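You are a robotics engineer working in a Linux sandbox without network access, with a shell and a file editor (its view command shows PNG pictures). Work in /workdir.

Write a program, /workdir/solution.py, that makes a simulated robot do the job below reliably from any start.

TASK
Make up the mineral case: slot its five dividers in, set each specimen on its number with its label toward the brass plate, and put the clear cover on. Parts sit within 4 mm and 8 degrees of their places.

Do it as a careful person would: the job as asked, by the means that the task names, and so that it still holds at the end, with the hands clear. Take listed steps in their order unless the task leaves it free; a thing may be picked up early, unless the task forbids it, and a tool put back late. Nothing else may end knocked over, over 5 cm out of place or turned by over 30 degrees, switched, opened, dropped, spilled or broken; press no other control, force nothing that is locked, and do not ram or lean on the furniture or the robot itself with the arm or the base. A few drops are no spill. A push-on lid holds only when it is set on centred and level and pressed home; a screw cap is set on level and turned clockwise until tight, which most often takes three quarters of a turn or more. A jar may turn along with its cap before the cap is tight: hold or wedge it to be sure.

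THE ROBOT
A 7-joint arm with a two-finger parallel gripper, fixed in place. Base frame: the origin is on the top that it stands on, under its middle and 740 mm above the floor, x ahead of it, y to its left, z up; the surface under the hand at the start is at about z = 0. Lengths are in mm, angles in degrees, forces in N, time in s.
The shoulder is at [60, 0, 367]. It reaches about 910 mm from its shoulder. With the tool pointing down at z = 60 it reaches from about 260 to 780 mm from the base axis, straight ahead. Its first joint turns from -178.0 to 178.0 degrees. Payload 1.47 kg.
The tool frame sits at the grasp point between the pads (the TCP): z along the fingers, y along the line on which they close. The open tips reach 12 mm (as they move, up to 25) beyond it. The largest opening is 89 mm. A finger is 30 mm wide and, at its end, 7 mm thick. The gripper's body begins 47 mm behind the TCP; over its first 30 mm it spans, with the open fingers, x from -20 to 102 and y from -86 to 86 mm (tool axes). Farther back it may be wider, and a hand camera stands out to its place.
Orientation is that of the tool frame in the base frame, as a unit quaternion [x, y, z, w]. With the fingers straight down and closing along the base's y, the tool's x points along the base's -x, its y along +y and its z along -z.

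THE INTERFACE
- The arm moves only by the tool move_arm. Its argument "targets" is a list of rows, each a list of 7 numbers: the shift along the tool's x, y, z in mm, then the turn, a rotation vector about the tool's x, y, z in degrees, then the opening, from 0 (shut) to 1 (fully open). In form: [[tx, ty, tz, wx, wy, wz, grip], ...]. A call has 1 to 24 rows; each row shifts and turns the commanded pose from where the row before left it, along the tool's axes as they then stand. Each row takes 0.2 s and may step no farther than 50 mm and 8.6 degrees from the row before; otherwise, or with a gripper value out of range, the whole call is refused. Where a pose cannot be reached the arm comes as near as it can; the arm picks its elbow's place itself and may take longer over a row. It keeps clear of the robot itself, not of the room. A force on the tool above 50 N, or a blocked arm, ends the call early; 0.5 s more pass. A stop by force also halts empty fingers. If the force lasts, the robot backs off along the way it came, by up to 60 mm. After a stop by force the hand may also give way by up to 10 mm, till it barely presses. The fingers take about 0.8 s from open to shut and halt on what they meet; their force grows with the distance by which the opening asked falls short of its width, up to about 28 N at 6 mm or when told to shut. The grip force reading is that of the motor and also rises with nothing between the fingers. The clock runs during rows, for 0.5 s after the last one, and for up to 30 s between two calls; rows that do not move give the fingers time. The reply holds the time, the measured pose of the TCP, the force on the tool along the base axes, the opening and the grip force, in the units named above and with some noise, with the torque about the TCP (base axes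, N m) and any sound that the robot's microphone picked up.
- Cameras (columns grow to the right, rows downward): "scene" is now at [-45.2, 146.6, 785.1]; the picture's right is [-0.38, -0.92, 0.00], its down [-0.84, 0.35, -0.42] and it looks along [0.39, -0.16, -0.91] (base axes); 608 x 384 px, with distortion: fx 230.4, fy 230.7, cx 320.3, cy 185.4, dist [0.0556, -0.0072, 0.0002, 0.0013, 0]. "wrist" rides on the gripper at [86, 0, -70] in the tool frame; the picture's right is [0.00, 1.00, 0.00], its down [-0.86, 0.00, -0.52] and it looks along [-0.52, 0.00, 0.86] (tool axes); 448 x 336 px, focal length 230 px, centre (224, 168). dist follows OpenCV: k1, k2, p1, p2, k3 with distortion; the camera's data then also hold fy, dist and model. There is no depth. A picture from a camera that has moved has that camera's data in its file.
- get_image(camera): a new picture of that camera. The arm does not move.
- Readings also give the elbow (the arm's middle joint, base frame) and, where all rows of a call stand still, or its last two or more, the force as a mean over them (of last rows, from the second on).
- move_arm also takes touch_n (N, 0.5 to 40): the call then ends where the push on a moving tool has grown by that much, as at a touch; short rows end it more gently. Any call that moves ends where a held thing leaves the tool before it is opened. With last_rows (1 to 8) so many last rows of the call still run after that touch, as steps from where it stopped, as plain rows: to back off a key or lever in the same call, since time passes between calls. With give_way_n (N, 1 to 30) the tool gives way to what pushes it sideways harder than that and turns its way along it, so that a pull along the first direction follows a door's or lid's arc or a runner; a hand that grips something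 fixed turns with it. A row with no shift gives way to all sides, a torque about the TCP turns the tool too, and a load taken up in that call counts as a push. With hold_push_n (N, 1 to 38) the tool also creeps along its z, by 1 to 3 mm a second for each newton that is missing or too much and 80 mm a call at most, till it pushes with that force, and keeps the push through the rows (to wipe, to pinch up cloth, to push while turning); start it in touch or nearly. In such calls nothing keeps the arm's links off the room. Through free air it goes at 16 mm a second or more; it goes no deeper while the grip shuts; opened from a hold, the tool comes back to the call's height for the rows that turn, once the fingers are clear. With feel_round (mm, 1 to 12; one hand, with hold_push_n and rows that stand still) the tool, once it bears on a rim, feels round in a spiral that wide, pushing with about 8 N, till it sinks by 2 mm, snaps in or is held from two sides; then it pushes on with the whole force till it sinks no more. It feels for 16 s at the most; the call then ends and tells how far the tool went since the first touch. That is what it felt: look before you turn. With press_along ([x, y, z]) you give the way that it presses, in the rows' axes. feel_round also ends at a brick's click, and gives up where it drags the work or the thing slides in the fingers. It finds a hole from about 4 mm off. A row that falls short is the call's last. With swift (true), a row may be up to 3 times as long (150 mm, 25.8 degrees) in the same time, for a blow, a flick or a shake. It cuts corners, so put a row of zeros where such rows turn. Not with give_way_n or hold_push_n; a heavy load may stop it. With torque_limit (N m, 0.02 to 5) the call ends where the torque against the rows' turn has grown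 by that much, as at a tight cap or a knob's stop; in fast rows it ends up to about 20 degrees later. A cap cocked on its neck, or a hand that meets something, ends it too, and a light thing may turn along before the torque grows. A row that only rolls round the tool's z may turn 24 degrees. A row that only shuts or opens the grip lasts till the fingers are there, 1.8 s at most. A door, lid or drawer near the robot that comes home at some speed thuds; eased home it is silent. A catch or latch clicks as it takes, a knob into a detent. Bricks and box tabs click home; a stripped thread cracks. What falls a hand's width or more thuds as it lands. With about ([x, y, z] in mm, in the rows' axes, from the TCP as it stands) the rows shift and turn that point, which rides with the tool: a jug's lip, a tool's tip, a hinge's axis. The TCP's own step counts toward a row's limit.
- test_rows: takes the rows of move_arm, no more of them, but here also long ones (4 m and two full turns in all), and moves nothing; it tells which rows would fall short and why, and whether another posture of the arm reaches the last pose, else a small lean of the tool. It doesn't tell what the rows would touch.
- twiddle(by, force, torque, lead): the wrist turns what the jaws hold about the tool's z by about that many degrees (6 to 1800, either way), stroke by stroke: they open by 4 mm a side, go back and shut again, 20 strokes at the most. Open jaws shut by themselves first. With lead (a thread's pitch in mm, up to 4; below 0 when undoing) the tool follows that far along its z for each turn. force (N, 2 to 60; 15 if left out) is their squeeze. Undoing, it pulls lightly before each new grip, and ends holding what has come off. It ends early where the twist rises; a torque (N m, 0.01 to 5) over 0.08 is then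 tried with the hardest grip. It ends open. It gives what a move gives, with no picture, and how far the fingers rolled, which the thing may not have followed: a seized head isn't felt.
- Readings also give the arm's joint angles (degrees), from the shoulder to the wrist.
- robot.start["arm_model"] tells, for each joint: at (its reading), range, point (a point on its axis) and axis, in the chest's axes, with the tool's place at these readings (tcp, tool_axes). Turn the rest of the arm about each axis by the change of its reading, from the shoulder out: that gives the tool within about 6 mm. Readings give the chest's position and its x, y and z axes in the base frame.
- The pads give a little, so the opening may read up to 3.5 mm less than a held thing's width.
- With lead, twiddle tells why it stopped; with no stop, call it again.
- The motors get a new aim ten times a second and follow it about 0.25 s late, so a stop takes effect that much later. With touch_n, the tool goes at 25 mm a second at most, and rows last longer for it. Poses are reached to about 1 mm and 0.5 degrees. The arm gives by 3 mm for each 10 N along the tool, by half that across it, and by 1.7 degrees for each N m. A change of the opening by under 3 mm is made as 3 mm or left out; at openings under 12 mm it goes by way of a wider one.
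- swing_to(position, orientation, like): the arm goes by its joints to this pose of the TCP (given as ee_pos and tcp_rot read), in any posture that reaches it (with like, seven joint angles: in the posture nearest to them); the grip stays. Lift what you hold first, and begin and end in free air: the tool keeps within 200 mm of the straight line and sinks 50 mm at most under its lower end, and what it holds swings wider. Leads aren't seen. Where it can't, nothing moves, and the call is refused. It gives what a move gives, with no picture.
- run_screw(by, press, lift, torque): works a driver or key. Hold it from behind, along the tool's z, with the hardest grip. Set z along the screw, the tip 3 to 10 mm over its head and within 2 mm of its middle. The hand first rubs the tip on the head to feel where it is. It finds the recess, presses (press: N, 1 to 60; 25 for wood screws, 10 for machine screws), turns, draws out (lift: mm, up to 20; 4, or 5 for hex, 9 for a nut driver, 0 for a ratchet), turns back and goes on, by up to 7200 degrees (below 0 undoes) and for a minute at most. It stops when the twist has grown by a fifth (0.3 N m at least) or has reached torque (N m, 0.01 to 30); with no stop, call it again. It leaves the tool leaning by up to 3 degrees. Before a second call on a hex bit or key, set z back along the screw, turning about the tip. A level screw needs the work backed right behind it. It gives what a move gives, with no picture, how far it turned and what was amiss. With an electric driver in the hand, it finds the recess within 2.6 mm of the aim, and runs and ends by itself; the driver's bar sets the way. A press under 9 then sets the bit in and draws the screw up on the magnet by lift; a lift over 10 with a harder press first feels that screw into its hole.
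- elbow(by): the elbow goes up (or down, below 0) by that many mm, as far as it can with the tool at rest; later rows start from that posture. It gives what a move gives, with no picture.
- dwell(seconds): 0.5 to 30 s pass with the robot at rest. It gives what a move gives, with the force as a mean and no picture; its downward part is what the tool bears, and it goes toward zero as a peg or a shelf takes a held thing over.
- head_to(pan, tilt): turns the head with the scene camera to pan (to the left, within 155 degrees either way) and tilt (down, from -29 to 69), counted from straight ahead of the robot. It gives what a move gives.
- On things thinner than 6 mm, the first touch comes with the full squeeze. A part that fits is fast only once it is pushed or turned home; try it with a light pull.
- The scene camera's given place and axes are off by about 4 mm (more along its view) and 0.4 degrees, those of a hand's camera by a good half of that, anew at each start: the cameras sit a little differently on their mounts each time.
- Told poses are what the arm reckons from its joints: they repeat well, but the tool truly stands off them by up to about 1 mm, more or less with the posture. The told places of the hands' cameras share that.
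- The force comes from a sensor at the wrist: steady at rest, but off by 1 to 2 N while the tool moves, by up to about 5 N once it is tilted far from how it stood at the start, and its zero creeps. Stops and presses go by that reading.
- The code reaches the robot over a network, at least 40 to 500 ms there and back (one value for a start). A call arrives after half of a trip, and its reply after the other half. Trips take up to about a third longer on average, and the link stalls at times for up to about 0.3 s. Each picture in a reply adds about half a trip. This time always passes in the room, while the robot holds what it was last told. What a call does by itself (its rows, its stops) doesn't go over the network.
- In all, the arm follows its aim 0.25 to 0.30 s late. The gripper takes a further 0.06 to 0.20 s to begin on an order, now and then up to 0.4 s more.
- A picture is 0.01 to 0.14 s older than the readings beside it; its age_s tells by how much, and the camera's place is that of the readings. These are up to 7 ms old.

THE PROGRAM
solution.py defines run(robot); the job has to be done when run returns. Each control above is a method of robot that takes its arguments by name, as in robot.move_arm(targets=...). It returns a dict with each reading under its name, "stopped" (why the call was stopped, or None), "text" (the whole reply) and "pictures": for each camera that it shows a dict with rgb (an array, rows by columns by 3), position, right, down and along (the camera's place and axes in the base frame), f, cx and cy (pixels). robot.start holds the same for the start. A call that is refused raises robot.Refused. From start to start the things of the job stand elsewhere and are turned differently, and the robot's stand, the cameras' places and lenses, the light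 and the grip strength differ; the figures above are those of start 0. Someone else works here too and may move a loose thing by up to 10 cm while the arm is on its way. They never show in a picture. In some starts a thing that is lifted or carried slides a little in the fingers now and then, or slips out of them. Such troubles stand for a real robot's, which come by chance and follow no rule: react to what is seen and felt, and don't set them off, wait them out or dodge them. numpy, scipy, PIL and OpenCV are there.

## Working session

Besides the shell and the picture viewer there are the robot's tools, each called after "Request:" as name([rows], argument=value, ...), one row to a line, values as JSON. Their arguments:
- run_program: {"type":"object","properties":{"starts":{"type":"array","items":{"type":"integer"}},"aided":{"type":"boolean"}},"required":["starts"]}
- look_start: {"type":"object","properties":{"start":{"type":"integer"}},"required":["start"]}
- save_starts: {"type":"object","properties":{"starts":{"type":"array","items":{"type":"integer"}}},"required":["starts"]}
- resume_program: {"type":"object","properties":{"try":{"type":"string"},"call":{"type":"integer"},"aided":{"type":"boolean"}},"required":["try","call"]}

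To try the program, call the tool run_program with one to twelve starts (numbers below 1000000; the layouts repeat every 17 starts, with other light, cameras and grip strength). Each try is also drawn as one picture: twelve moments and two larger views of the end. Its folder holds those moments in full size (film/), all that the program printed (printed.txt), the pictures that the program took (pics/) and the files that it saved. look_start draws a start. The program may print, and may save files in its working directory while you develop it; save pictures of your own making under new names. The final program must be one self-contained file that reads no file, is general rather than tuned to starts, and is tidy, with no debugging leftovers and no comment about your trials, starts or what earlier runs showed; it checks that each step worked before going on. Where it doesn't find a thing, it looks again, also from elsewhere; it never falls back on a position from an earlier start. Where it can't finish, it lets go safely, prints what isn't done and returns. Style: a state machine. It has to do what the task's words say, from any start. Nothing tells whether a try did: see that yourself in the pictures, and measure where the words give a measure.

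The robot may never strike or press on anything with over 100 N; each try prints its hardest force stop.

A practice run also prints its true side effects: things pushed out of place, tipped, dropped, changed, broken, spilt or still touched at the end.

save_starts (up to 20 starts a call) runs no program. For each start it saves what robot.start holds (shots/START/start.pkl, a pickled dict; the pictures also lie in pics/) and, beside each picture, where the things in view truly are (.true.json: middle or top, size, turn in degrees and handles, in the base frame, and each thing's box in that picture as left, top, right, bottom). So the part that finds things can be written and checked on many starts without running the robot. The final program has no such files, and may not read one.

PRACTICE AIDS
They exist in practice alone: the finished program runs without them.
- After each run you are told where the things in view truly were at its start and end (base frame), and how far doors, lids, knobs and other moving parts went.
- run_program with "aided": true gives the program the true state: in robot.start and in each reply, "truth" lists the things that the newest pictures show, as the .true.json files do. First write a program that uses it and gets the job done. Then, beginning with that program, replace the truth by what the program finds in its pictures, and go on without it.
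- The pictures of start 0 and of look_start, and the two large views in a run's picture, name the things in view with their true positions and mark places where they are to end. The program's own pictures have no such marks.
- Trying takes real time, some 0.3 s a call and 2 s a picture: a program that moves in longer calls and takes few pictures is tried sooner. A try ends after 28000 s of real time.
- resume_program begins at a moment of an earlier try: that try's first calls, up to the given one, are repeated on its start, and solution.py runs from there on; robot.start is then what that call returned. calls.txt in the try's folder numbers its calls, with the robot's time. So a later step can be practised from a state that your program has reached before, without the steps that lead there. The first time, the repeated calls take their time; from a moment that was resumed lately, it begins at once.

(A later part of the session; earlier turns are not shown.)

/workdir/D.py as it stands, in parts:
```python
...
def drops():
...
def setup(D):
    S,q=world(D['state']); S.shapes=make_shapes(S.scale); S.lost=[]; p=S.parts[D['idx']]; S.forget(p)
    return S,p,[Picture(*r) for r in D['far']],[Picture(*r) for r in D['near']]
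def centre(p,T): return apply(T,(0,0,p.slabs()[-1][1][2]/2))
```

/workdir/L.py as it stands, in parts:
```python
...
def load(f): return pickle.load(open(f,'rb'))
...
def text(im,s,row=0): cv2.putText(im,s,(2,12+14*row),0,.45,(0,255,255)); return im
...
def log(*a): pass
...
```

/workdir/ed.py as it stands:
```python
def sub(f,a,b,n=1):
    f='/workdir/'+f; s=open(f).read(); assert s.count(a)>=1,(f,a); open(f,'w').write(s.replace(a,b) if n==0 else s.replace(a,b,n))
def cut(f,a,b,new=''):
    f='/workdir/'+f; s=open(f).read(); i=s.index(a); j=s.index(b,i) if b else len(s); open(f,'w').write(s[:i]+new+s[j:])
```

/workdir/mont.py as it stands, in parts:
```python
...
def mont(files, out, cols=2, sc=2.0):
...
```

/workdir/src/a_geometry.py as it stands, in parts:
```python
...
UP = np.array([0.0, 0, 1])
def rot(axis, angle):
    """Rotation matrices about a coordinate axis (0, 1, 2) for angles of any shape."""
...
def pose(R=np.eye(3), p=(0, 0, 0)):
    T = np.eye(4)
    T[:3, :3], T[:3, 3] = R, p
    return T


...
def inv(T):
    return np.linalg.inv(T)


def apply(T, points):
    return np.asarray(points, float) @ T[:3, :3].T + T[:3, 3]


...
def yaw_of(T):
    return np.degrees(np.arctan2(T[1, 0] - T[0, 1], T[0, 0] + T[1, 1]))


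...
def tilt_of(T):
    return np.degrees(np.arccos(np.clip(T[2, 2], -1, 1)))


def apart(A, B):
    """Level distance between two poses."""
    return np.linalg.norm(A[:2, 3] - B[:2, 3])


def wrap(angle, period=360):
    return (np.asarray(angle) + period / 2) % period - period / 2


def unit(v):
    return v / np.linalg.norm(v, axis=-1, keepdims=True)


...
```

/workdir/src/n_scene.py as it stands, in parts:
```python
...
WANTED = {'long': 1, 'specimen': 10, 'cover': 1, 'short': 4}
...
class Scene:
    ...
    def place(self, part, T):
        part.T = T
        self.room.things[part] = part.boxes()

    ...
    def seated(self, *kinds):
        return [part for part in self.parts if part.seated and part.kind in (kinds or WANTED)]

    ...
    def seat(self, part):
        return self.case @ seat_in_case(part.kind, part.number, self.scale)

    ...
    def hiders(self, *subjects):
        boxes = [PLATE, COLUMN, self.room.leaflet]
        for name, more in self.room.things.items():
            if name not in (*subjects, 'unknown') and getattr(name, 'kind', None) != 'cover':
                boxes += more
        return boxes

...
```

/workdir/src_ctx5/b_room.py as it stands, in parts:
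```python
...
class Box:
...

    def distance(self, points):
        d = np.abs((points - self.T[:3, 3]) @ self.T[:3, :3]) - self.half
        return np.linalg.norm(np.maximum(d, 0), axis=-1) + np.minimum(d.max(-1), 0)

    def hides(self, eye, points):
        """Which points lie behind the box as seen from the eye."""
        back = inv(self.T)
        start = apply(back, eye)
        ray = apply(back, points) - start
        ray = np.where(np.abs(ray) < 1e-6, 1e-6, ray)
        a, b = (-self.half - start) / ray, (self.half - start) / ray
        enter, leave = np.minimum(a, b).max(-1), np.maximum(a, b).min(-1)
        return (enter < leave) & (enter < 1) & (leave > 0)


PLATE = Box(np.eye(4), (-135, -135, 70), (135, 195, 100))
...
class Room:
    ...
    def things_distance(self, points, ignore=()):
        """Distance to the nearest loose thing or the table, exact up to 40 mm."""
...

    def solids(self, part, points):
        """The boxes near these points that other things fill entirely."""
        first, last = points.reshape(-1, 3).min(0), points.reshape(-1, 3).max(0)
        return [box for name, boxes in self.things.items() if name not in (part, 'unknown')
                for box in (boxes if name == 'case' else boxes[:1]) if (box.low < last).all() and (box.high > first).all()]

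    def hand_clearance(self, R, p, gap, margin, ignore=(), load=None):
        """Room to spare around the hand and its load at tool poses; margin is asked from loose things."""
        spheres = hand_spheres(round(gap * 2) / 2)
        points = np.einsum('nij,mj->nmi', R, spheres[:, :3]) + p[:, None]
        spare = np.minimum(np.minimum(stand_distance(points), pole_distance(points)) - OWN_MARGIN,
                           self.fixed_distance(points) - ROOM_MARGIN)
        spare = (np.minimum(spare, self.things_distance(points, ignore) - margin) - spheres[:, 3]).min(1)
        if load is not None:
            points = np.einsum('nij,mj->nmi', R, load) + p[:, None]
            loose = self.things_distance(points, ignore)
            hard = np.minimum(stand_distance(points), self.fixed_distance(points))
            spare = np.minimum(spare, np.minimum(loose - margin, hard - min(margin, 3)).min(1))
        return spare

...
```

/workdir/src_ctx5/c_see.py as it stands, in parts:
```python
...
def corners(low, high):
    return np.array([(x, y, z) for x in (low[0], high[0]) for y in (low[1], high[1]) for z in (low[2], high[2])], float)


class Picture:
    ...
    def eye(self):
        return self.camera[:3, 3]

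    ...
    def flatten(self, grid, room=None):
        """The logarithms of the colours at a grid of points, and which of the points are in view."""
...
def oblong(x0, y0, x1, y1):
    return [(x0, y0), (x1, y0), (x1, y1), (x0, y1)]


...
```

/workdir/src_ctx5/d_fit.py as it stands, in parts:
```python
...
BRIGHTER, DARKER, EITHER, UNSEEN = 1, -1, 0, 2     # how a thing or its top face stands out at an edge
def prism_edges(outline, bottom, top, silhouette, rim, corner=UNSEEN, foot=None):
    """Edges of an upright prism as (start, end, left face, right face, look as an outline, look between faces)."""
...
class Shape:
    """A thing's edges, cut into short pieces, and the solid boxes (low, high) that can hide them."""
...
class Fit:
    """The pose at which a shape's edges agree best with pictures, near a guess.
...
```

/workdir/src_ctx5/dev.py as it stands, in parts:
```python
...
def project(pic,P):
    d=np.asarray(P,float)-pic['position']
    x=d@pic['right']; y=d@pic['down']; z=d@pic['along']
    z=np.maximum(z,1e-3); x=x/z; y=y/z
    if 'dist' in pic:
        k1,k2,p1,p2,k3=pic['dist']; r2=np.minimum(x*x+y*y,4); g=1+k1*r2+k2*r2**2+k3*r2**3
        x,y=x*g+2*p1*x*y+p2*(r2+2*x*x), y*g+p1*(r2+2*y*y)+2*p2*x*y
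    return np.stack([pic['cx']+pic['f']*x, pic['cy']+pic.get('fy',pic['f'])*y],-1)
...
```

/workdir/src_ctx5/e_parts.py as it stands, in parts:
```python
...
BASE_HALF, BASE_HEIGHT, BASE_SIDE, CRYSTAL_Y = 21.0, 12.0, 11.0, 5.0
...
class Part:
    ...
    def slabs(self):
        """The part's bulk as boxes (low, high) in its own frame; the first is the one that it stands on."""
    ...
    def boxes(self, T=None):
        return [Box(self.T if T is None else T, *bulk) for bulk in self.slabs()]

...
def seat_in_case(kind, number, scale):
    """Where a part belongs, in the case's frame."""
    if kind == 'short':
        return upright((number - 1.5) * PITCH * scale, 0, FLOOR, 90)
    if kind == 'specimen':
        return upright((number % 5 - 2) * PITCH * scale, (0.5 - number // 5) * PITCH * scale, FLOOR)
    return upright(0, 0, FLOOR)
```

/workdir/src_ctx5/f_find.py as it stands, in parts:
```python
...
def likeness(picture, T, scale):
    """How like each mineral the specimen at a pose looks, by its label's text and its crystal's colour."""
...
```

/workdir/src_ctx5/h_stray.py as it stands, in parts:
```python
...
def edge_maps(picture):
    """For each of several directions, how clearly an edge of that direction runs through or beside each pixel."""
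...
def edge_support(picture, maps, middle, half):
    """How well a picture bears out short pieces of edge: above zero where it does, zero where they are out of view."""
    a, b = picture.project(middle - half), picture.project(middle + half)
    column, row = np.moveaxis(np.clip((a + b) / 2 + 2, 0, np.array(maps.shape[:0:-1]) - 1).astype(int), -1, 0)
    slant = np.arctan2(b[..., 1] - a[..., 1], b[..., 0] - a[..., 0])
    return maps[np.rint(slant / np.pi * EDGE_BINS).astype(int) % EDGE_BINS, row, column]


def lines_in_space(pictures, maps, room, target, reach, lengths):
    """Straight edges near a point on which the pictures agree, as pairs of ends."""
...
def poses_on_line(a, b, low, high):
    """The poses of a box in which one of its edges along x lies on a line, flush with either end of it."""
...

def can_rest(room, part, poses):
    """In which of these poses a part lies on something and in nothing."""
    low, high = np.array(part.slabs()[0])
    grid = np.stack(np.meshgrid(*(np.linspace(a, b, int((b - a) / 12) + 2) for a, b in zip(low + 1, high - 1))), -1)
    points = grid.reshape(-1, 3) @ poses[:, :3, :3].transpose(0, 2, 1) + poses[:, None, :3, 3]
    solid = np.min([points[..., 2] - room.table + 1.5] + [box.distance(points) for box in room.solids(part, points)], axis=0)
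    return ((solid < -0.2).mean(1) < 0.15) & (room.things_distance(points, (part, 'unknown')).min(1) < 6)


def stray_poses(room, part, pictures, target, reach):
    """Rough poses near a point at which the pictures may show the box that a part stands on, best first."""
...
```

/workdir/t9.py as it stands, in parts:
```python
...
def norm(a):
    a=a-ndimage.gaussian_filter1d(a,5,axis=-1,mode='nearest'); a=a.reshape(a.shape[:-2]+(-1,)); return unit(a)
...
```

View /workdir/runs/031_start201/film.png

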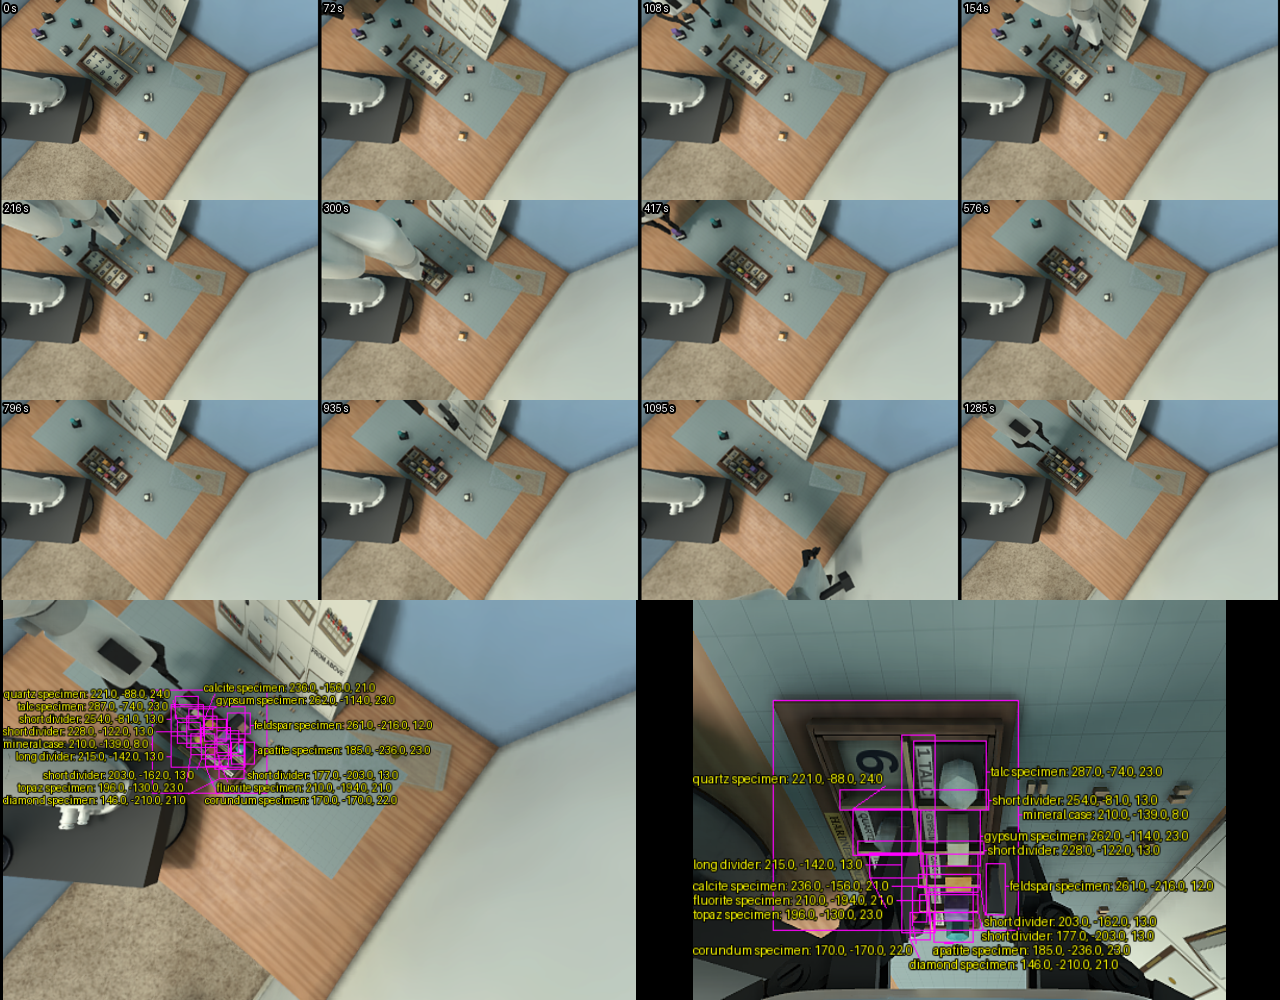

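```bash
cd /workdir && cat D.py t37.py t38.py dropper.py
```

```text
from L import *
import ast,os
def drops():
    if os.path.exists('/tmp/drops.pkl'): return load('/tmp/drops.pkl')
    out=[]
    for d in sorted(glob.glob('runs/029_*')+glob.glob('runs/030_*')):
        R=Run(d[5:])
        for m in re.finditer(r'DROP (\d+) (\d+) (\d+) (\w+) (\d+) (\w+) (\[.*?\]) (\[.*?\]) (\S+) (\d+)',R.log):
            n0,n1,n2=map(int,m.groups()[:3]); raw=lambda a,b:[(R.rec[n][2]['pictures']['wrist'],R.mount,R.reading(n)['finger_gap']) for n in R.pics() if a<n<=b]
            out.append(dict(name=d[5:]+'@%d'%n0,state=R.d+'/state%04d.pkl'%n0,kind=m[4],idx=int(m[5]),where=m[6],target=np.array(ast.literal_eval(m[7])),centre=np.array(ast.literal_eval(m[8])),yaw=float(m[9]),tilt=int(m[10]),far=raw(n0,n1),near=raw(n1,n2)))
    pickle.dump(out,open('/tmp/drops.pkl','wb')); return out
def setup(D):
    S,q=world(D['state']); S.shapes=make_shapes(S.scale); S.lost=[]; p=S.parts[D['idx']]; S.forget(p)
    return S,p,[Picture(*r) for r in D['far']],[Picture(*r) for r in D['near']]
def centre(p,T): return apply(T,(0,0,p.slabs()[-1][1][2]/2))
from D import *
for i,D in enumerate(drops()):
    if D['kind']=='cover' or i%2!=int(sys.argv[1]): continue
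    S,p,far,near=setup(D); t0=time.time()
    H=stray_poses(S.room,p,far,D['target'],190); t1=time.time()
    H=[h for h in H if can_rest(S.room,p,h[1][None])[0]]
    lo,hi=np.array(p.slabs()[0]); mid=(lo+hi)/2; kept=[]
    for s,T in H:
        if all(np.linalg.norm(apply(T,mid)-apply(K,mid))>8 for _,K in kept): kept.append((s,T))
    def ok(T):
        c=apply(T,mid); off=p.slabs()[-1][1][2]/2-mid[2]
        return any(np.linalg.norm(c+sg*off*T[:3,2]-D['centre'])<(7 if p.kind!='long' else 14) and abs(np.degrees(np.arccos(sg*T[2,2]))-D['tilt'])<22 for sg in (1,-1))
    rank=next((k for k,(s,T) in enumerate(kept) if ok(T)),None)
    print(i,D['name'],D['kind'],D['where'],D['tilt'],'off %.0f'%np.linalg.norm(D['centre']-D['target']),'n',len(H),'rank',rank,np.array([s for s,_ in kept[:4]]).round(),'%.0fs %.0fs'%(t1-t0,time.time()-t1),flush=True)
from D import *
DD=drops(); ims=[]
for i in map(int,sys.argv[1:]):
    D=DD[i]; S,p,far,near=setup(D)
    for P in (near or far)[:2]: ims.append(text(crop(P,D['centre'] if near else D['target'],{'cover':380,'long':280}.get(p.kind,130),240),str(i)))
mont(ims,'view/a.png',6,1)
class Dropper(Job):
    def __init__(s,robot):
        Job.__init__(s,robot); s.rng=np.random.default_rng(int(abs(robot.start['pictures']['scene']['f'])*1000)); s.mode=_MODE; s.count={}
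    def review(s): return s.choose
    def carry(s):
        part,arm,scene,room,rng=s.part,s.arm,s.scene,s.room,s.rng
        k=s.count[part.kind]=s.count.get(part.kind,0)+1
        where={'A':dict(short=[None,'case','pegs','bench'],long=[rng.choice(['case','pegs','bench'])],specimen=['topple','topple','pegs','topple','end']),
               'B':dict(short=[None]*4,long=[None],specimen=[None]*5+['case','topple','case','case','topple'],cover=['case'])}[s.mode][part.kind]
        where=where[min(k,len(where))-1]
        if where is None or not s.plan.final:
            s.count[part.kind]-=not s.plan.final
            return Job.carry(s)
        if where=='end': return s.give_up
        for _ in range(60):
            if where=='case': spot=apply(scene.case,(rng.uniform(-120,120),rng.uniform(-50,50),0)) if part.kind!='cover' else apply(scene.case,(rng.uniform(-60,60),rng.uniform(-40,40),0))
            elif where=='pegs': spot=apply(room.bench,(rng.uniform(-100,100),rng.uniform(10,100),0))
            else:
                sp=free_spots(room,part,scene.case); spot=sp[rng.integers(min(6,len(sp)))]
            T=upright(*spot[:2],room.table+CARRY_HEIGHT+6,rng.uniform(0,360))@s.hold
            if where=='topple': T=raised(T,15)@pose(rot(1,rng.choice([-1,1])*rng.uniform(50,80)))@pose(rot(0,rng.uniform(-20,20)))
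            v=rot(2,rng.uniform(0,360))@(rng.uniform(0,25),0,0); A=shifted(T,-2.5*v); B=shifted(T,2.5*v)
            best=room.posture([A,B],arm.q)
            if best is None or best[0]>7 or not all_clear(room,[A,B],arm.gap,5,(),scene.load): continue
            if where=='topple':
                arm.line(raised(arm.T,40))
                if not arm.travel(room,best[1]): continue
            elif not arm.travel(room,best[1],scene.load): continue
            d=(arm.T[:3,:3].T@v).tolist(); g=min(1,(arm.gap+25)/89)
            arm.read(arm.robot.move_arm(targets=[d+[0,0,0,0]]*2+[d+[0,0,0,g]]*3)); break
        else:
            return Job.carry(s)
        s.hold=scene.load=None; arm.grip=g; arm.line(raised(arm.T,40)); arm.open_to(89); scene.expect_anything(True)
        log_state(s); n0=SPY.n; target=np.r_[arm.T[:2,3]+rng.normal(0,15,2),room.table+12]
        scene.look_around(target,260,4)
        key=MINERALS[part.number][0] if part.kind=='specimen' else part.kind
        c=[t for t in SPY.seen[:60] if key in t['name'] and not any(o is not part and o.kind==part.kind=='short' and np.linalg.norm(o.T[:2,3]-t['centre'][:2])<4 for o in scene.parts)]
        part.seated=True
        if c:
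            t=min(c,key=lambda t:np.linalg.norm(t['centre'][:2]-spot[:2])); n1=SPY.n
            scene.look_around(np.array(t['centre']),{'long':230,'cover':235}.get(part.kind,190),4)
            log('DROP',n0,n1,SPY.n,part.kind,scene.parts.index(part),where,target.round().tolist(),t['centre'],t['yaw'],t['tilt'])
            part.T=upright(*t['centre'][:2],t['foot_top_z'][0],t['yaw']); scene.place(part,part.T)
        else: log('DROP',n0,SPY.n,SPY.n,part.kind,scene.parts.index(part),where,target.round().tolist(),[0,0,0],0,0)
        scene.expect_anything(False)
        return s.choose
_case_shape=case_shape
def _run(robot): Dropper(robot).run()
```

```bash
cd /workdir && cat > t42.py <<'E'
from D import *
out={}
for i,D in enumerate(drops()):
    if D['kind']=='cover' or i%2!=int(sys.argv[1]): continue
    S,p,far,near=setup(D)
    H=stray_poses(S.room,p,far,D['target'],190)
    lo,hi=np.array(p.slabs()[0]); mid=(lo+hi)/2
    shape=Shape(prism_edges(oblong(*lo[:2],*hi[:2]),lo[2],hi[2],EITHER,UNSEEN),[(lo+.5,hi-.5)],6 if p.kind=='specimen' else 9,S.scale,0.05)
    flips=[np.eye(4),pose(rot(0,180),(0,0,hi[2]))]
    def e(T): return np.linalg.norm(centre(p,T)-D['centre']),abs(tilt_of(T)-D['tilt'])
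    C=[T@F for s,T in H for F in flips if e(T@F)[0]<(7 if p.kind!='long' else 14) and e(T@F)[1]<22][:6]
    fits=[Fit(shape,T,far+near,(4,2,2,8,3,3),T@pose(p=mid),S.hiders(p)) for T in C]
    f=max(fits,key=lambda f:f.quality); out[i]=f.T
    cols=[]
    for P in far+near:
        k=2 if p.kind=='specimen' else 1; eye=apply(inv(f.T),P.eye); side=eye[k]>mid[k]
        if p.kind=='specimen' and side or abs(unit(eye-mid)[k])<.3: continue
        g=np.stack(np.meshgrid(*[np.linspace(lo[j]+3,hi[j]-3,8) if j!=k else [hi[k] if side else lo[k]] for j in range(3)]),-1).reshape(-1,3)
        c,seen=P.flatten(apply(f.T,g)); c=c[seen]
        if len(c)>20: cols.append(np.r_[np.median(c.mean(1))-np.median(P.log.mean(2)),np.median(c[:,0]-c[:,1]),np.median(c[:,1]-c[:,2]),np.percentile(np.abs(c-np.median(c,0)).mean(1),80)])
    print(i,p.kind,D['where'],D['tilt'],'q %.2f n %d err %.1f %.1f'%(f.quality,f.count,*e(f.T)),np.min(cols,0)[:3] if cols else '',np.max(cols,0) if cols else '',flush=True)
pickle.dump(out,open('true%s.pkl'%sys.argv[1],'wb'))
E
(python3 t42.py 0 > /tmp/o0 & python3 t42.py 1 > /tmp/o1; wait); sort -n /tmp/o0 /tmp/o1 | sed 's/  */ /g'
```

```text
0 short case 82 q 0.71 n 205 err 1.9 7.9 [0.26 0.03 0.29] [0.59 0.1 0.35 0.19]
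1 short pegs 71 q 0.82 n 194 err 1.2 2.0 [0.23 0.05 0.3 ] [0.35 0.1 0.36 0.14]
2 short bench 0 q 0.82 n 209 err 0.5 0.3 [-0.5 0.03 0.23] [-0.43 0.07 0.33 0.19]
3 long pegs 116 q 0.78 n 457 err 1.2 0.0 [0.02 0.07 0.34] [0.18 0.1 0.36 0.18]
4 specimen topple 113 q 0.78 n 233 err 1.1 0.7 [-0.93 0.03 0.14] [-0.7 0.1 0.21 0.04]
5 specimen topple 0 q 0.77 n 212 err 1.7 3.8 
6 specimen pegs 0 q 0.71 n 245 err 1.6 2.7 
7 specimen topple 127 q 0.79 n 249 err 0.8 0.7 [-1.18 -0.02 0.08] [-1.02 0.02 0.11 0.12]
8 short case 91 q 0.57 n 217 err 1.2 5.9 [0.08 0.13 0.21] [0.44 0.16 0.28 0.29]
9 short pegs 90 q 0.66 n 201 err 1.7 10.2 [-0.03 0.13 0.18] [0.23 0.16 0.28 0.14]
10 short bench 0 q 0.61 n 213 err 4.3 5.6 [-0.86 0.18 0.24] [-0.75 0.28 0.48 0.38]
11 long pegs 90 q 0.66 n 465 err 1.1 8.0 [-0.01 0.13 0.18] [0.19 0.14 0.26 0.11]
12 specimen topple 0 q 0.66 n 252 err 1.2 1.9 
13 specimen topple 116 q 0.71 n 240 err 0.6 0.7 [-1.53 0.07 -0.03] [-1.23 0.21 0.15 0.11]
14 specimen pegs 0 q 0.68 n 243 err 0.6 1.4 
15 specimen topple 114 q 0.75 n 225 err 1.0 1.1 [-1.49 -0.09 -0.15] [-1.24 -0.05 -0.1 0.09]
16 short case 81 q 0.68 n 216 err 1.1 4.4 [0.23 0.1 0.3 ] [0.45 0.14 0.4 0.21]
17 short pegs 90 q 0.76 n 207 err 1.4 8.7 [0.11 0.12 0.34] [0.33 0.15 0.41 0.14]
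18 short bench 90 q 0.75 n 220 err 0.9 0.1 [-0.16 0.05 0.3 ] [0.36 0.12 0.38 0.17]
19 long bench 0 q 0.75 n 367 err 1.5 0.1 [-0.65 0.14 0.41] [-0.18 0.2 0.44 0.12]
20 specimen topple 0 q 0.71 n 235 err 1.0 2.6 
21 specimen topple 127 q 0.80 n 251 err 1.2 1.0 [-1.3 -0.13 -0. ] [-1. 0.03 0.07 0.1 ]
22 specimen pegs 10 q 0.69 n 243 err 1.0 0.8 
23 specimen topple 127 q 0.62 n 244 err 0.5 0.2 [-1.04 -0.07 0.03] [-0.91 0.01 0.08 0.11]
24 short case 90 q 0.51 n 194 err 0.6 3.7 [0.06 0.02 0.32] [0.38 0.05 0.41 0.23]
25 short pegs 91 q 0.67 n 202 err 1.4 8.8 [0.08 0.04 0.35] [0.24 0.05 0.41 0.08]
26 short case 91 q 0.73 n 215 err 0.3 6.2 [-0.01 -0.03 0.14] [ 0.36 -0.02 0.21 0.18]
27 short pegs 90 q 0.73 n 193 err 1.0 9.4 [-0. -0.02 0.14] [ 0.19 -0. 0.22 0.1 ]
28 short bench 90 q 0.77 n 215 err 0.7 9.3 [ 0.16 -0.05 0.19] [ 0.2 -0.03 0.22 0.1 ]
29 long bench 90 q 0.73 n 444 err 1.7 11.0 [-0.13 -0.03 0.15] [ 0.38 -0.01 0.21 0.47]
30 specimen topple 116 q 0.82 n 240 err 1.2 1.8 [-1.48 -0.22 -0.19] [-1.05 -0.18 -0.15 0.12]
31 specimen topple 0 q 0.75 n 229 err 1.3 3.2 
32 specimen pegs 6 q 0.69 n 230 err 1.0 1.1 
33 specimen topple 0 q 0.70 n 256 err 0.9 1.6 
34 specimen case 7 q 0.51 n 232 err 1.3 4.4 
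35 specimen topple 0 q 0.57 n 243 err 1.3 1.4 
36 specimen case 0 q 0.48 n 248 err 2.3 3.3 
37 specimen case 117 q 0.56 n 224 err 1.4 0.5 [-1.01 0.06 0.12] [-0.88 0.09 0.15 0.15]
38 specimen case 47 q 0.68 n 232 err 1.8 2.4 
39 specimen topple 116 q 0.83 n 252 err 0.5 1.1 [-1.49 -0.01 0. ] [-0.9 0.03 0.04 0.08]
40 specimen case 93 q 0.74 n 216 err 0.9 0.3 [-1.14 0.06 0.13] [-1.14 0.06 0.13 0.05]
41 specimen case 114 q 0.78 n 231 err 0.4 0.8 [-1.31 -0.06 -0.02] [-1.04 -0.01 0. 0.06]
42 specimen case 116 q 0.68 n 218 err 1.3 0.3 [-0.97 0.11 0.12] [-0.97 0.12 0.12 0.08]
43 specimen topple 104 q 0.70 n 215 err 1.6 0.1 [-1.08 0.1 0.03] [-1.08 0.1 0.03 0.03]
44 specimen case 147 q 0.78 n 217 err 1.3 0.4 [-0.88 0.01 -0. ] [-0.5 0.07 0.03 0.07]
45 specimen case 0 q 0.66 n 228 err 0.3 1.8 
46 specimen topple 123 q 0.75 n 243 err 1.2 0.4 [-1.51 0.09 0.08] [-1.06 0.17 0.15 0.07]
48 specimen case 36 q 0.67 n 243 err 0.5 2.0 
49 specimen topple 0 q 0.80 n 225 err 0.7 2.1 
50 specimen case 38 q 0.71 n 228 err 0.2 1.1 
51 specimen case 76 q 0.67 n 245 err 0.3 0.8 [-1.12 0.02 0.16] [-0.77 0.02 0.18 0.17]
52 specimen topple 110 q 0.78 n 250 err 0.4 0.7 [-1.3 0.15 0.31] [-1.06 0.17 0.41 0.1 ]
```

```bash
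cd /workdir && cat > e_.py <<'E'
from ed import *
sub('src/b_room.py','''    def distance(self, points):
        d = np.abs((points - self.T[:3, 3]) @ self.T[:3, :3]) - self.half
        return np.linalg.norm(np.maximum(d, 0), axis=-1) + np.minimum(d.max(-1), 0)
''','''    def beyond(self, points):
        """How far points lie outside each pair of faces."""
        return np.abs((points - self.T[:3, 3]) @ self.T[:3, :3]) - self.half

    def distance(self, points):
        d = self.beyond(points)
        return np.linalg.norm(np.maximum(d, 0), axis=-1) + np.minimum(d.max(-1), 0)

    def on_edge(self, points):
        return (np.abs(np.sort(self.beyond(points))[..., 1:]) < 3).all(-1)
''')
cut('src/b_room.py','    def solids(self, part, points):','    def hand_clearance','''    def solids(self, around, reach):
        """The boxes near a point that things fill entirely."""
        return [box for name, boxes in self.things.items() if name != 'unknown'
                for box in (boxes if name == 'case' else boxes[:1]) if box.distance(around) < reach]

''')
cut('src/h_stray.py','def can_rest(',None,'''def face_merit(part, T, pictures, hiders, scale):
    """How well the broad faces look as they should at a pose (1 at best): plain, dark or tan, or with the label."""
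    low, high = np.array(part.slabs()[0])
    thin, merits = np.argmin(high - low), [0.0]
    for picture in pictures:
        sight = unit(apply(inv(T), picture.eye) - (low + high) / 2)[thin]
        grid = np.stack(np.meshgrid(*np.linspace(low + 3, high - 3, 7).T), -1).reshape(-1, 3)
        grid[:, thin] = (high if sight > 0 else low)[thin]
        colour, seen = picture.flatten(apply(T, grid))
        for box in hiders:
            seen &= ~box.hides(picture.eye, apply(T, grid) + 3 * UP)
        if part.kind == 'specimen' and sight > 0.2:
            merits.append(likeness(picture, T, scale)[part.number] * 1.3)
        elif abs(sight) > 0.2 and seen.mean() > 0.4:
            typical = np.median(colour[seen], axis=0)
            shade = typical.mean() - np.median(picture.log)
            if shade < -0.4 if part.kind == 'specimen' else shade > -1 and typical[0] - typical[2] > 0.05:
                merits.append((np.abs(colour[seen] - typical).mean(1) < 0.15).mean() ** 2)
    return np.mean(sorted(merits)[-2:])


class StraySearch:
    """Looks in pictures for a part near a point, lying in any way, by the edges of the box that it stands on."""

    def __init__(self, room, part, target, hiders, scale):
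        self.room, self.part, self.target, self.scale = room, part, target, scale
        self.low, self.high = low, high = np.array(part.slabs()[0])
        self.middle, self.reach = (low + high) / 2, 150 + high[0] / 2
        self.solids = room.solids(target, 2 * self.reach)
        self.hiders = [box for box in hiders if box.distance(target) < 2 * self.reach]
        if part.kind == 'specimen':
            edges = prism_edges(oblong(*low[:2], *high[:2]), 0, BASE_SIDE, EITHER, UNSEEN)
        else:
            lying = prism_edges(oblong(low[0], 0, high[0], high[2]), low[1], high[1], EITHER, BRIGHTER)[::3]
            edges = [(*(apply(T, end) for end in (a, b)), T[:3, :3] @ left, T[:3, :3] @ right, *looks)
                     for T in (pose(rot(0, 90)), pose(rot(0, -90), high * UP)) for a, b, left, right, *looks in lying]
        self.shape = Shape(edges, [(low + 0.5, high - 0.5)], (high - low).sum() / 14, scale, 0.05)

    def own_edges(self, T):
        """Which pieces of edge at a pose are not those of other things."""
        ends = apply(T, [self.shape.middle - self.shape.half, self.shape.middle + self.shape.half])
        return ~np.any([box.on_edge(ends).all(0) for box in self.solids + [PLATE]], axis=0)

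    def can_rest(self, T):
        """Whether the part would lie on something and in nothing."""
        spans = (np.linspace(a, b, int((b - a) / 12) + 2) for a, b in zip(self.low + 1, self.high - 1))
        points = apply(T, np.stack(np.meshgrid(*spans), -1).reshape(-1, 3))
        solid = np.min([points[:, 2] - self.room.table + 1.5] + [box.distance(points) for box in self.solids], axis=0)
        return (solid < -0.2).mean() < 0.15 and self.room.things_distance(points, ('unknown',)).min() < 6

    def rough_poses(self, pictures):
        """Poses that put one of the box's edges on a line in the pictures, best first."""
        shape, length, found = self.shape, self.high[0] - self.low[0], []
        maps = [edge_maps(picture) for picture in pictures]
        for line in lines_in_space(pictures, maps, self.room, self.target, self.reach, (min(0.35 * length, 35), length + 8)):
            poses = poses_on_line(*line, self.low, self.high)
            R = poses[:, :3, :3].transpose(0, 2, 1)
            middle = shape.middle @ R + poses[:, None, :3, 3]
            above = middle[..., 2].min(1) > self.room.table - 3
            poses, R, middle, score = poses[above], R[above], middle[above], 0
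            for picture, its_maps in zip(pictures, maps):
                left, right = ((((picture.eye - middle) * (face @ R)).sum(-1) > 0) for face in (shape.left, shape.right))
                support = edge_support(picture, its_maps, middle, shape.half @ R)
                score = score + np.where(left & right, 0.3 * support, (left | right) * support)
            found += [(score[k] @ self.own_edges(poses[k]), poses[k])
                      for k in np.argsort(-score.sum(1))[:2] if self.can_rest(poses[k])]
        distinct = []
        for _, T in sorted(found, key=lambda option: -option[0])[:200]:
            points = apply(T, corners(self.low, self.high))
            if all(cdist(points, apply(other, corners(self.low, self.high))).min(1).max() > 6 for other in distinct):
                distinct.append(T)
        return distinct

    def best_fit(self, guesses, pictures):
        """The most convincing pose near any of these guesses, whichever way round: (merit, pose)."""
        turns = range(0, 360, 90) if self.part.kind == 'specimen' else [0]
        ways = [pose(rot(2, yaw) @ rot(0, roll), self.high * UP * roll / 180) for yaw in turns for roll in (0, 180)]
        found = []
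        for guess in guesses:
            spread = (4, 2, 2, *np.minimum(100 / self.high[[1, 0, 0]], 8))
            fit = Fit(self.shape, guess, pictures, spread, guess @ pose(p=self.middle), self.hiders)
            if fit.count > 8 * len(pictures) and self.can_rest(fit.T):
                edges = (fit.agree * np.where(self.own_edges(fit.T), 1, 0.4)[fit.pieces]).mean()
                found += [(edges + 0.5 * face_merit(self.part, fit.T @ way, pictures, self.hiders, self.scale), fit.T @ way)
                          for way in ways]
        return max(found, key=lambda option: option[0], default=(0, None))
''')
E
python3 e_.py; cat > t43.py <<'E'
from D import *
TR={**load('true0.pkl'),**load('true1.pkl')}
sel=list(map(int,sys.argv[2:]))
for i,D in enumerate(drops()):
    if D['kind']=='cover' or i%2!=int(sys.argv[1]) or sel and i not in sel: continue
    S,p,far,near=setup(D); t0=time.time()
    X=StraySearch(S.room,p,D['target'],S.hiders(),S.scale); H=X.rough_poses(far)[:12]; t1=time.time()
    F=[X.best_fit([T],far) for T in H]; t2=time.time()
    c=corners(X.low,X.high); off=lambda T:cdist(apply(T,c),apply(TR[i],c)).min(1).max() if T is not None else 99
    good=[(m,k) for k,(m,T) in enumerate(F) if off(T)<8]; bad=[m for m,T in F if off(T)>=8]
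    m,T=max(F,key=lambda f:f[0]); m2,T2=X.best_fit([T],far+near[:3])
    s='' if T2 is None else 'err %.1f %.0f %.0f'%(np.linalg.norm(centre(p,T2)-D['centre']),tilt_of(T2)-D['tilt'],wrap(yaw_of(T2)-D['yaw']) if D['tilt']<60 and p.kind=='specimen' else 0)
    print(i,p.kind,D['where'],D['tilt'],'rank',min([k for _,k in good],default=None),'good %.2f bad %.2f'%(max(good,default=(0,))[0],max(bad,default=0)),'then %.2f'%m2,s,'%.0f+%.0fs'%(t1-t0,t2-t1),'' if off(T2)<8 else 'XX',flush=True)
E
cat > r43.sh <<'E'
(python3 t43.py 0 $@ > /tmp/o0 & python3 t43.py 1 $@ > /tmp/o1; wait); sort -n /tmp/o0 /tmp/o1 | sed 's/  */ /g'
E
time bash r43.sh
```

```text
0 short case 82 rank 1 good 1.17 bad 1.00 then 1.15 err 1.0 14 0 2+1s 
1 short pegs 71 rank 0 good 1.28 bad 0.91 then 1.25 err 1.2 1 0 2+1s 
2 short bench 0 rank 0 good 0.86 bad 1.20 then 1.17 err 180.3 82 0 1+1s XX
3 long pegs 116 rank 3 good 1.19 bad 1.13 then 1.17 err 2.3 -42 0 3+2s 
4 specimen topple 113 rank 0 good 1.15 bad 0.89 then 1.39 err 1.2 -0 0 2+1s 
5 specimen topple 0 rank 0 good 1.35 bad 0.55 then 1.35 err 2.1 2 1 2+1s 
6 specimen pegs 0 rank 0 good 1.27 bad 0.77 then 1.32 err 1.4 1 0 5+2s 
7 specimen topple 127 rank 0 good 1.31 bad 1.33 then 1.31 err 101.0 -14 0 1+2s XX
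8 short case 91 rank 0 good 0.92 bad 0.70 then 0.99 err 0.8 -2 0 1+1s 
9 short pegs 90 rank 0 good 1.10 bad 0.87 then 1.10 err 0.7 0 0 1+1s 
10 short bench 0 rank 0 good 0.76 bad 0.65 then 0.71 err 4.2 174 0 1+1s 
11 long pegs 90 rank 0 good 1.12 bad 1.06 then 1.15 err 0.4 2 0 2+2s 
12 specimen topple 0 rank 0 good 1.17 bad 0.49 then 1.18 err 0.6 1 0 2+2s 
13 specimen topple 116 rank 0 good 1.19 bad 0.62 then 1.21 err 0.9 1 0 1+2s 
14 specimen pegs 0 rank 0 good 1.19 bad 0.66 then 1.24 err 0.7 1 0 2+2s 
15 specimen topple 114 rank 0 good 1.29 bad 0.50 then 1.30 err 1.3 0 0 1+2s 
16 short case 81 rank 0 good 1.14 bad 0.43 then 1.12 err 1.2 16 0 2+1s 
17 short pegs 90 rank 0 good 1.22 bad 0.97 then 1.19 err 1.2 -1 0 1+1s 
18 short bench 90 rank 0 good 1.24 bad 0.84 then 1.22 err 0.9 -0 0 1+1s 
19 long bench 0 rank 0 good 0.80 bad 0.81 then 0.79 err 10.1 13 0 1+2s XX
20 specimen topple 0 rank 0 good 1.20 bad 0.47 then 1.28 err 1.5 3 -0 2+2s 
21 specimen topple 127 rank 0 good 1.41 bad 0.60 then 1.37 err 1.6 -0 0 1+2s 
22 specimen pegs 10 rank 0 good 1.25 bad 0.61 then 1.30 err 0.8 -0 1 2+2s 
23 specimen topple 127 rank 0 good 0.94 bad 0.57 then 1.17 err 0.5 1 0 1+2s 
24 short case 90 rank None good 0.00 bad 0.60 then 0.61 err 122.9 -72 0 1+1s XX
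25 short pegs 91 rank 3 good 1.09 bad 0.90 then 1.06 err 0.5 -3 0 1+1s 
26 short case 91 rank 0 good 1.12 bad 0.76 then 1.11 err 0.2 2 0 1+1s 
27 short pegs 90 rank 0 good 1.15 bad 0.47 then 1.15 err 0.5 1 0 1+1s 
28 short bench 90 rank 0 good 1.15 bad 0.73 then 1.16 err 0.4 -2 0 1+1s 
29 long bench 90 rank 0 good 1.19 bad 1.02 then 1.18 err 0.7 -0 0 1+1s 
30 specimen topple 116 rank 0 good 1.28 bad 0.54 then 1.34 err 1.5 -1 0 3+2s 
31 specimen topple 0 rank 0 good 1.33 bad 0.60 then 1.32 err 1.1 2 -0 3+3s 
32 specimen pegs 6 rank 1 good 1.16 bad 1.31 then 1.27 err 121.6 109 124 3+2s XX
33 specimen topple 0 rank 0 good 1.22 bad 0.62 then 1.24 err 0.7 0 -0 1+2s 
34 specimen case 7 rank None good 0.00 bad 0.73 then 0.69 err 117.0 170 -135 3+2s XX
35 specimen topple 0 rank 0 good 1.14 bad 0.59 then 1.10 err 1.6 1 -0 1+2s 
36 specimen case 0 rank None good 0.00 bad 0.56 then 0.53 err 115.4 179 156 5+2s XX
37 specimen case 117 rank None good 0.00 bad 0.69 then 0.60 err 112.4 -104 0 6+1s XX
38 specimen case 47 rank None good 0.00 bad 0.74 then 0.67 err 73.8 129 -15 6+1s XX
39 specimen topple 116 rank 0 good 1.38 bad 0.92 then 1.35 err 0.8 0 0 1+1s 
40 specimen case 93 rank None good 0.00 bad 0.84 then 0.00 6+2s XX
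41 specimen case 114 rank 0 good 1.35 bad 0.94 then 1.33 err 0.4 0 0 5+2s 
42 specimen case 116 rank None good 0.00 bad 0.66 then 0.00 5+2s XX
43 specimen topple 104 rank 0 good 1.20 bad 0.71 then 1.24 err 1.2 -1 0 1+2s 
44 specimen case 147 rank 0 good 1.30 bad 1.17 then 1.28 err 1.5 -1 0 5+2s 
45 specimen case 0 rank None good 0.00 bad 1.27 then 1.27 err 139.6 147 16 5+2s XX
46 specimen topple 123 rank 0 good 1.04 bad 0.68 then 1.30 err 1.6 -0 0 1+2s 
48 specimen case 36 rank 5 good 1.14 bad 0.89 then 1.23 err 1.2 1 -7 4+2s 
49 specimen topple 0 rank 0 good 1.39 bad 0.83 then 1.43 err 1.3 2 -0 2+2s 
50 specimen case 38 rank 7 good 0.95 bad 0.86 then 0.96 err 0.4 -0 -4 6+2s 
51 specimen case 76 rank 1 good 1.02 bad 1.00 then 1.19 err 0.8 1 0 7+2s 
52 specimen topple 110 rank 0 good 1.26 bad 0.59 then 1.22 err 0.9 1 0 1+2s 
real	2m8.220s
user	3m51.372s
sys	0m1.472s
```

```bash
cd /workdir && cat >> D.py <<'E'
TR={**load('true0.pkl'),**load('true1.pkl')}
_setup=setup
def setup(D):
    S,p,far,near=_setup(D)
    for j,E in enumerate(drops_):
        if j in TR and E['name'].split('@')[0]==D['name'].split('@')[0] and int(E['name'].split('@')[1])<int(D['name'].split('@')[1]):
            o=S.parts[E['idx']-(E['idx']>D['idx'])]; S.place(o,TR[j])
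    return S,p,far,near
drops_=drops()
E
cat > t44.py <<'E'
from D import *
ims=[]
for i in map(int,sys.argv[1:]):
    D=drops_[i]; S,p,far,near=setup(D)
    X=StraySearch(S.room,p,D['target'],S.hiders(),S.scale); H=X.rough_poses(far)
    c=corners(X.low,X.high); off=lambda T:cdist(apply(T,c),apply(TR[i],c)).min(1).max()
    print(i,X.can_rest(TR[i]),'own %.2f'%X.own_edges(TR[i]).mean(),len(H),[(k,round(off(T))) for k,T in enumerate(H) if off(T)<14][:4],'merit at true %.2f'%X.best_fit([TR[i]],far)[0],apply(inv(S.case),D['centre']))
    P=far[0]; im=np.uint8(255*(P.rgb[:,:,::-1]/255)**.75); c0=P.project(apply(S.case,(0,0,10))[None])[0]; k=2.0; A=np.array([[k,0,250-k*c0[0]],[0,k,250-k*c0[1]]]); im=cv2.warpAffine(im,A,(500,500))
    for T,col in [(T,(0,0,255)) for T in H[:6]]+[(TR[i],(0,255,0))]:
        for m,h in zip(X.shape.middle,X.shape.half):
            a,b=P.project(apply(T,[m-h,m+h]))@A[:,:2].T+A[:,2]; cv2.line(im,np.int32(a),np.int32(b),col,1)
    ims.append(text(im,str(i)))
mont(ims,'view/a.png',3,1)
E
python3 t44.py 24 34 37 38 40 42
```

```text
24 True own 0.96 29 [(13, 5)] merit at true 0.79 [19.62 11.13  7.36]
34 True own 0.88 114 [(15, 3), (28, 10), (35, 12), (74, 10)] merit at true 0.82 [-100.58   31.93   39.7 ]
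37 True own 1.00 104 [(54, 7), (89, 14)] merit at true 0.94 [-0.96 33.72 29.7 ]
38 True own 0.98 97 [(25, 2), (95, 6)] merit at true 1.13 [-47.01 -24.61  37.75]
40 True own 0.96 96 [(30, 4)] merit at true 1.14 [-42.77  35.77  33.75]
42 True own 0.96 89 [(51, 2)] merit at true 1.07 [-33.77   5.51  40.06]
```

View /workdir/view/a.png

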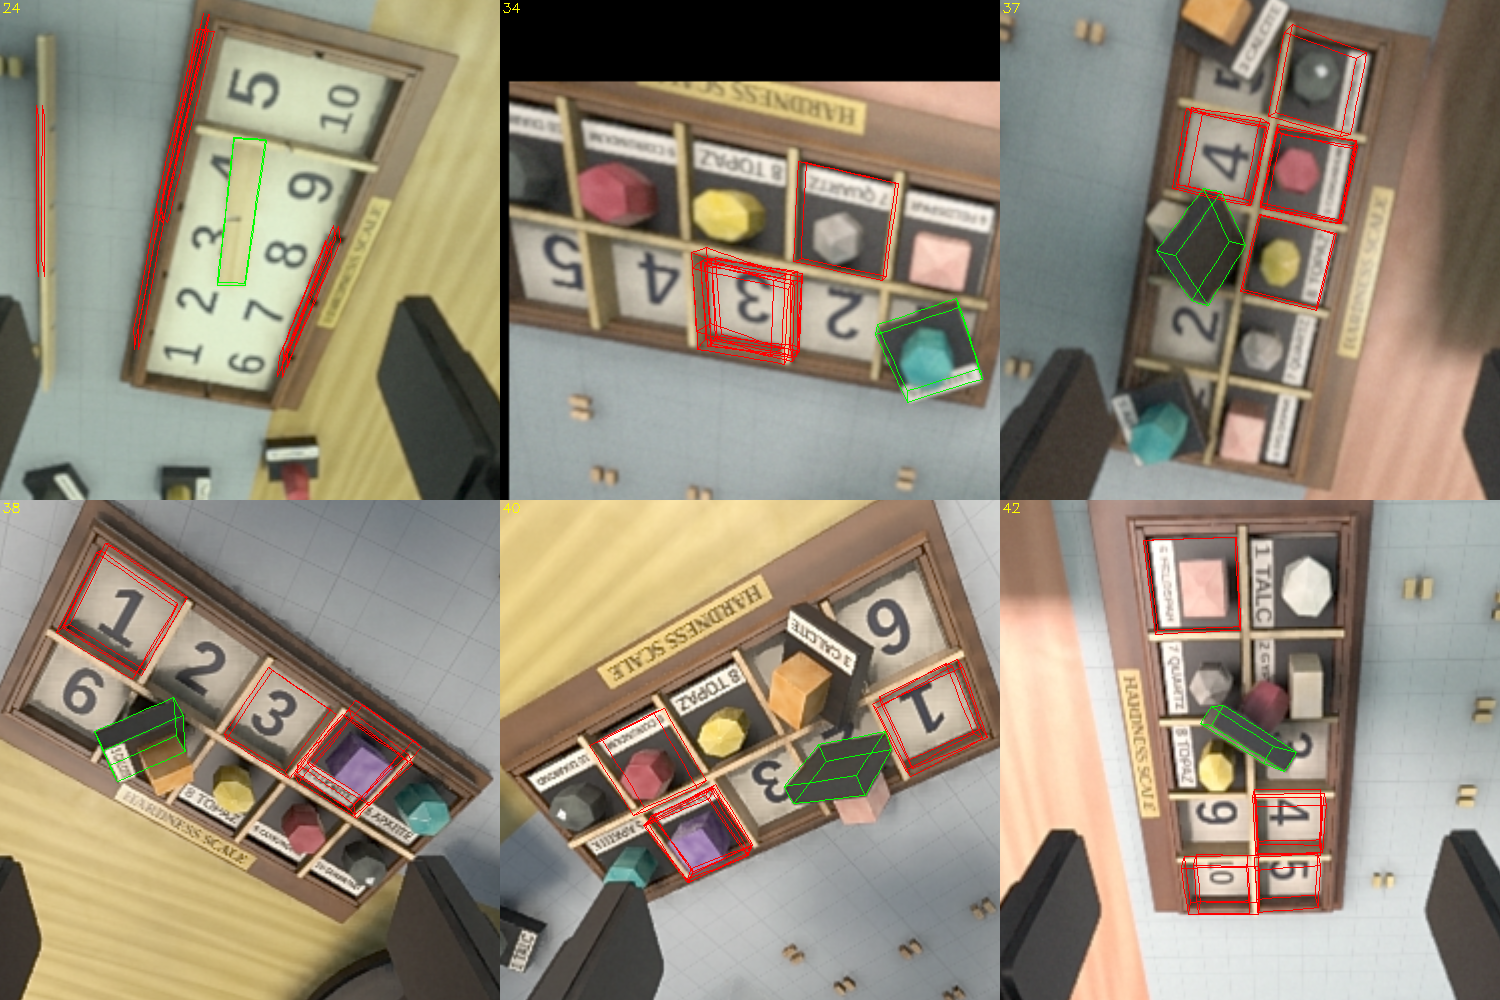

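```bash
cd /workdir && cat > e_.py <<'E'
from ed import *
cut('src/b_room.py','    def beyond(self, points):','    def hides(self, eye','''    def distance(self, points):
        d = np.abs((points - self.T[:3, 3]) @ self.T[:3, :3]) - self.half
        return np.linalg.norm(np.maximum(d, 0), axis=-1) + np.minimum(d.max(-1), 0)

''')
cut('src/h_stray.py','    def own_edges(','    def can_rest','''    def own_edges(self, T):
        """Which pieces of edge at a pose do not run along other things, whose edges they could be taken for."""
        places, ways = apply(T, self.shape.middle), unit(self.shape.half) @ T[:3, :3].T
        return ~np.any([(box.distance(places) < 5) & (np.abs(ways @ box.T[:3, :3]).max(1) > 0.99)
                        for box in self.solids + [PLATE]], axis=0)

''')
sub('t43.py','H=X.rough_poses(far)[:12];','''H=X.rough_poses(far)[:24]+[S.case@seat_in_case(p.kind,k,S.scale) for k in range(WANTED[p.kind]) if k not in [o.number for o in S.seated(p.kind) if tilt_of(o.T)<1 and apart(o.T,S.seat(o))<5]];''')
E
python3 e_.py; time bash r43.sh | awk '/XX/ || /case/ || /long/'
```

```text
0 short case 82 rank 0 good 1.17 bad 1.00 then 1.15 err 1.0 14 0 2+4s 
3 long pegs 116 rank 3 good 1.19 bad 1.13 then 1.17 err 2.3 -42 0 3+3s 
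8 short case 91 rank 0 good 0.92 bad 0.69 then 0.99 err 0.8 -2 0 2+3s 
10 short bench 0 rank 0 good 0.84 bad 0.85 then 0.85 err 285.7 64 0 1+3s XX
11 long pegs 90 rank 0 good 1.12 bad 1.06 then 1.15 err 0.4 2 0 2+3s 
16 short case 81 rank 0 good 1.15 bad 0.76 then 1.12 err 1.1 2 0 2+3s 
19 long bench 0 rank 0 good 0.80 bad 0.81 then 0.79 err 10.1 13 0 1+3s XX
29 long bench 90 rank 0 good 1.19 bad 1.02 then 1.18 err 0.7 -0 0 1+2s 
37 specimen case 117 rank None good 0.00 bad 0.76 then 0.58 err 109.7 -105 0 5+3s XX
41 specimen case 114 rank 0 good 1.35 bad 0.72 then 1.33 err 0.4 0 0 5+3s 
45 specimen case 0 rank 4 good 1.07 bad 0.72 then 1.16 err 1.0 1 -0 5+4s 
51 specimen case 76 rank 0 good 1.02 bad 0.70 then 1.19 err 0.8 1 0 7+5s Traceback (most recent call last):
  File "/workdir/t43.py", line 6, in <module>
    S,p,far,near=setup(D); t0=time.time()
                 ~~~~~^^^
  File "/workdir/D.py", line 22, in setup
    o=S.parts[E['idx']-(E['idx']>D['idx'])]; S.place(o,TR[j])
      ~~~~~~~^^^^^^^^^^^^^^^^^^^^^^^^^^^^^^
IndexError: list index out of range

real	2m25.743s
user	3m43.167s
sys	0m1.631s
```

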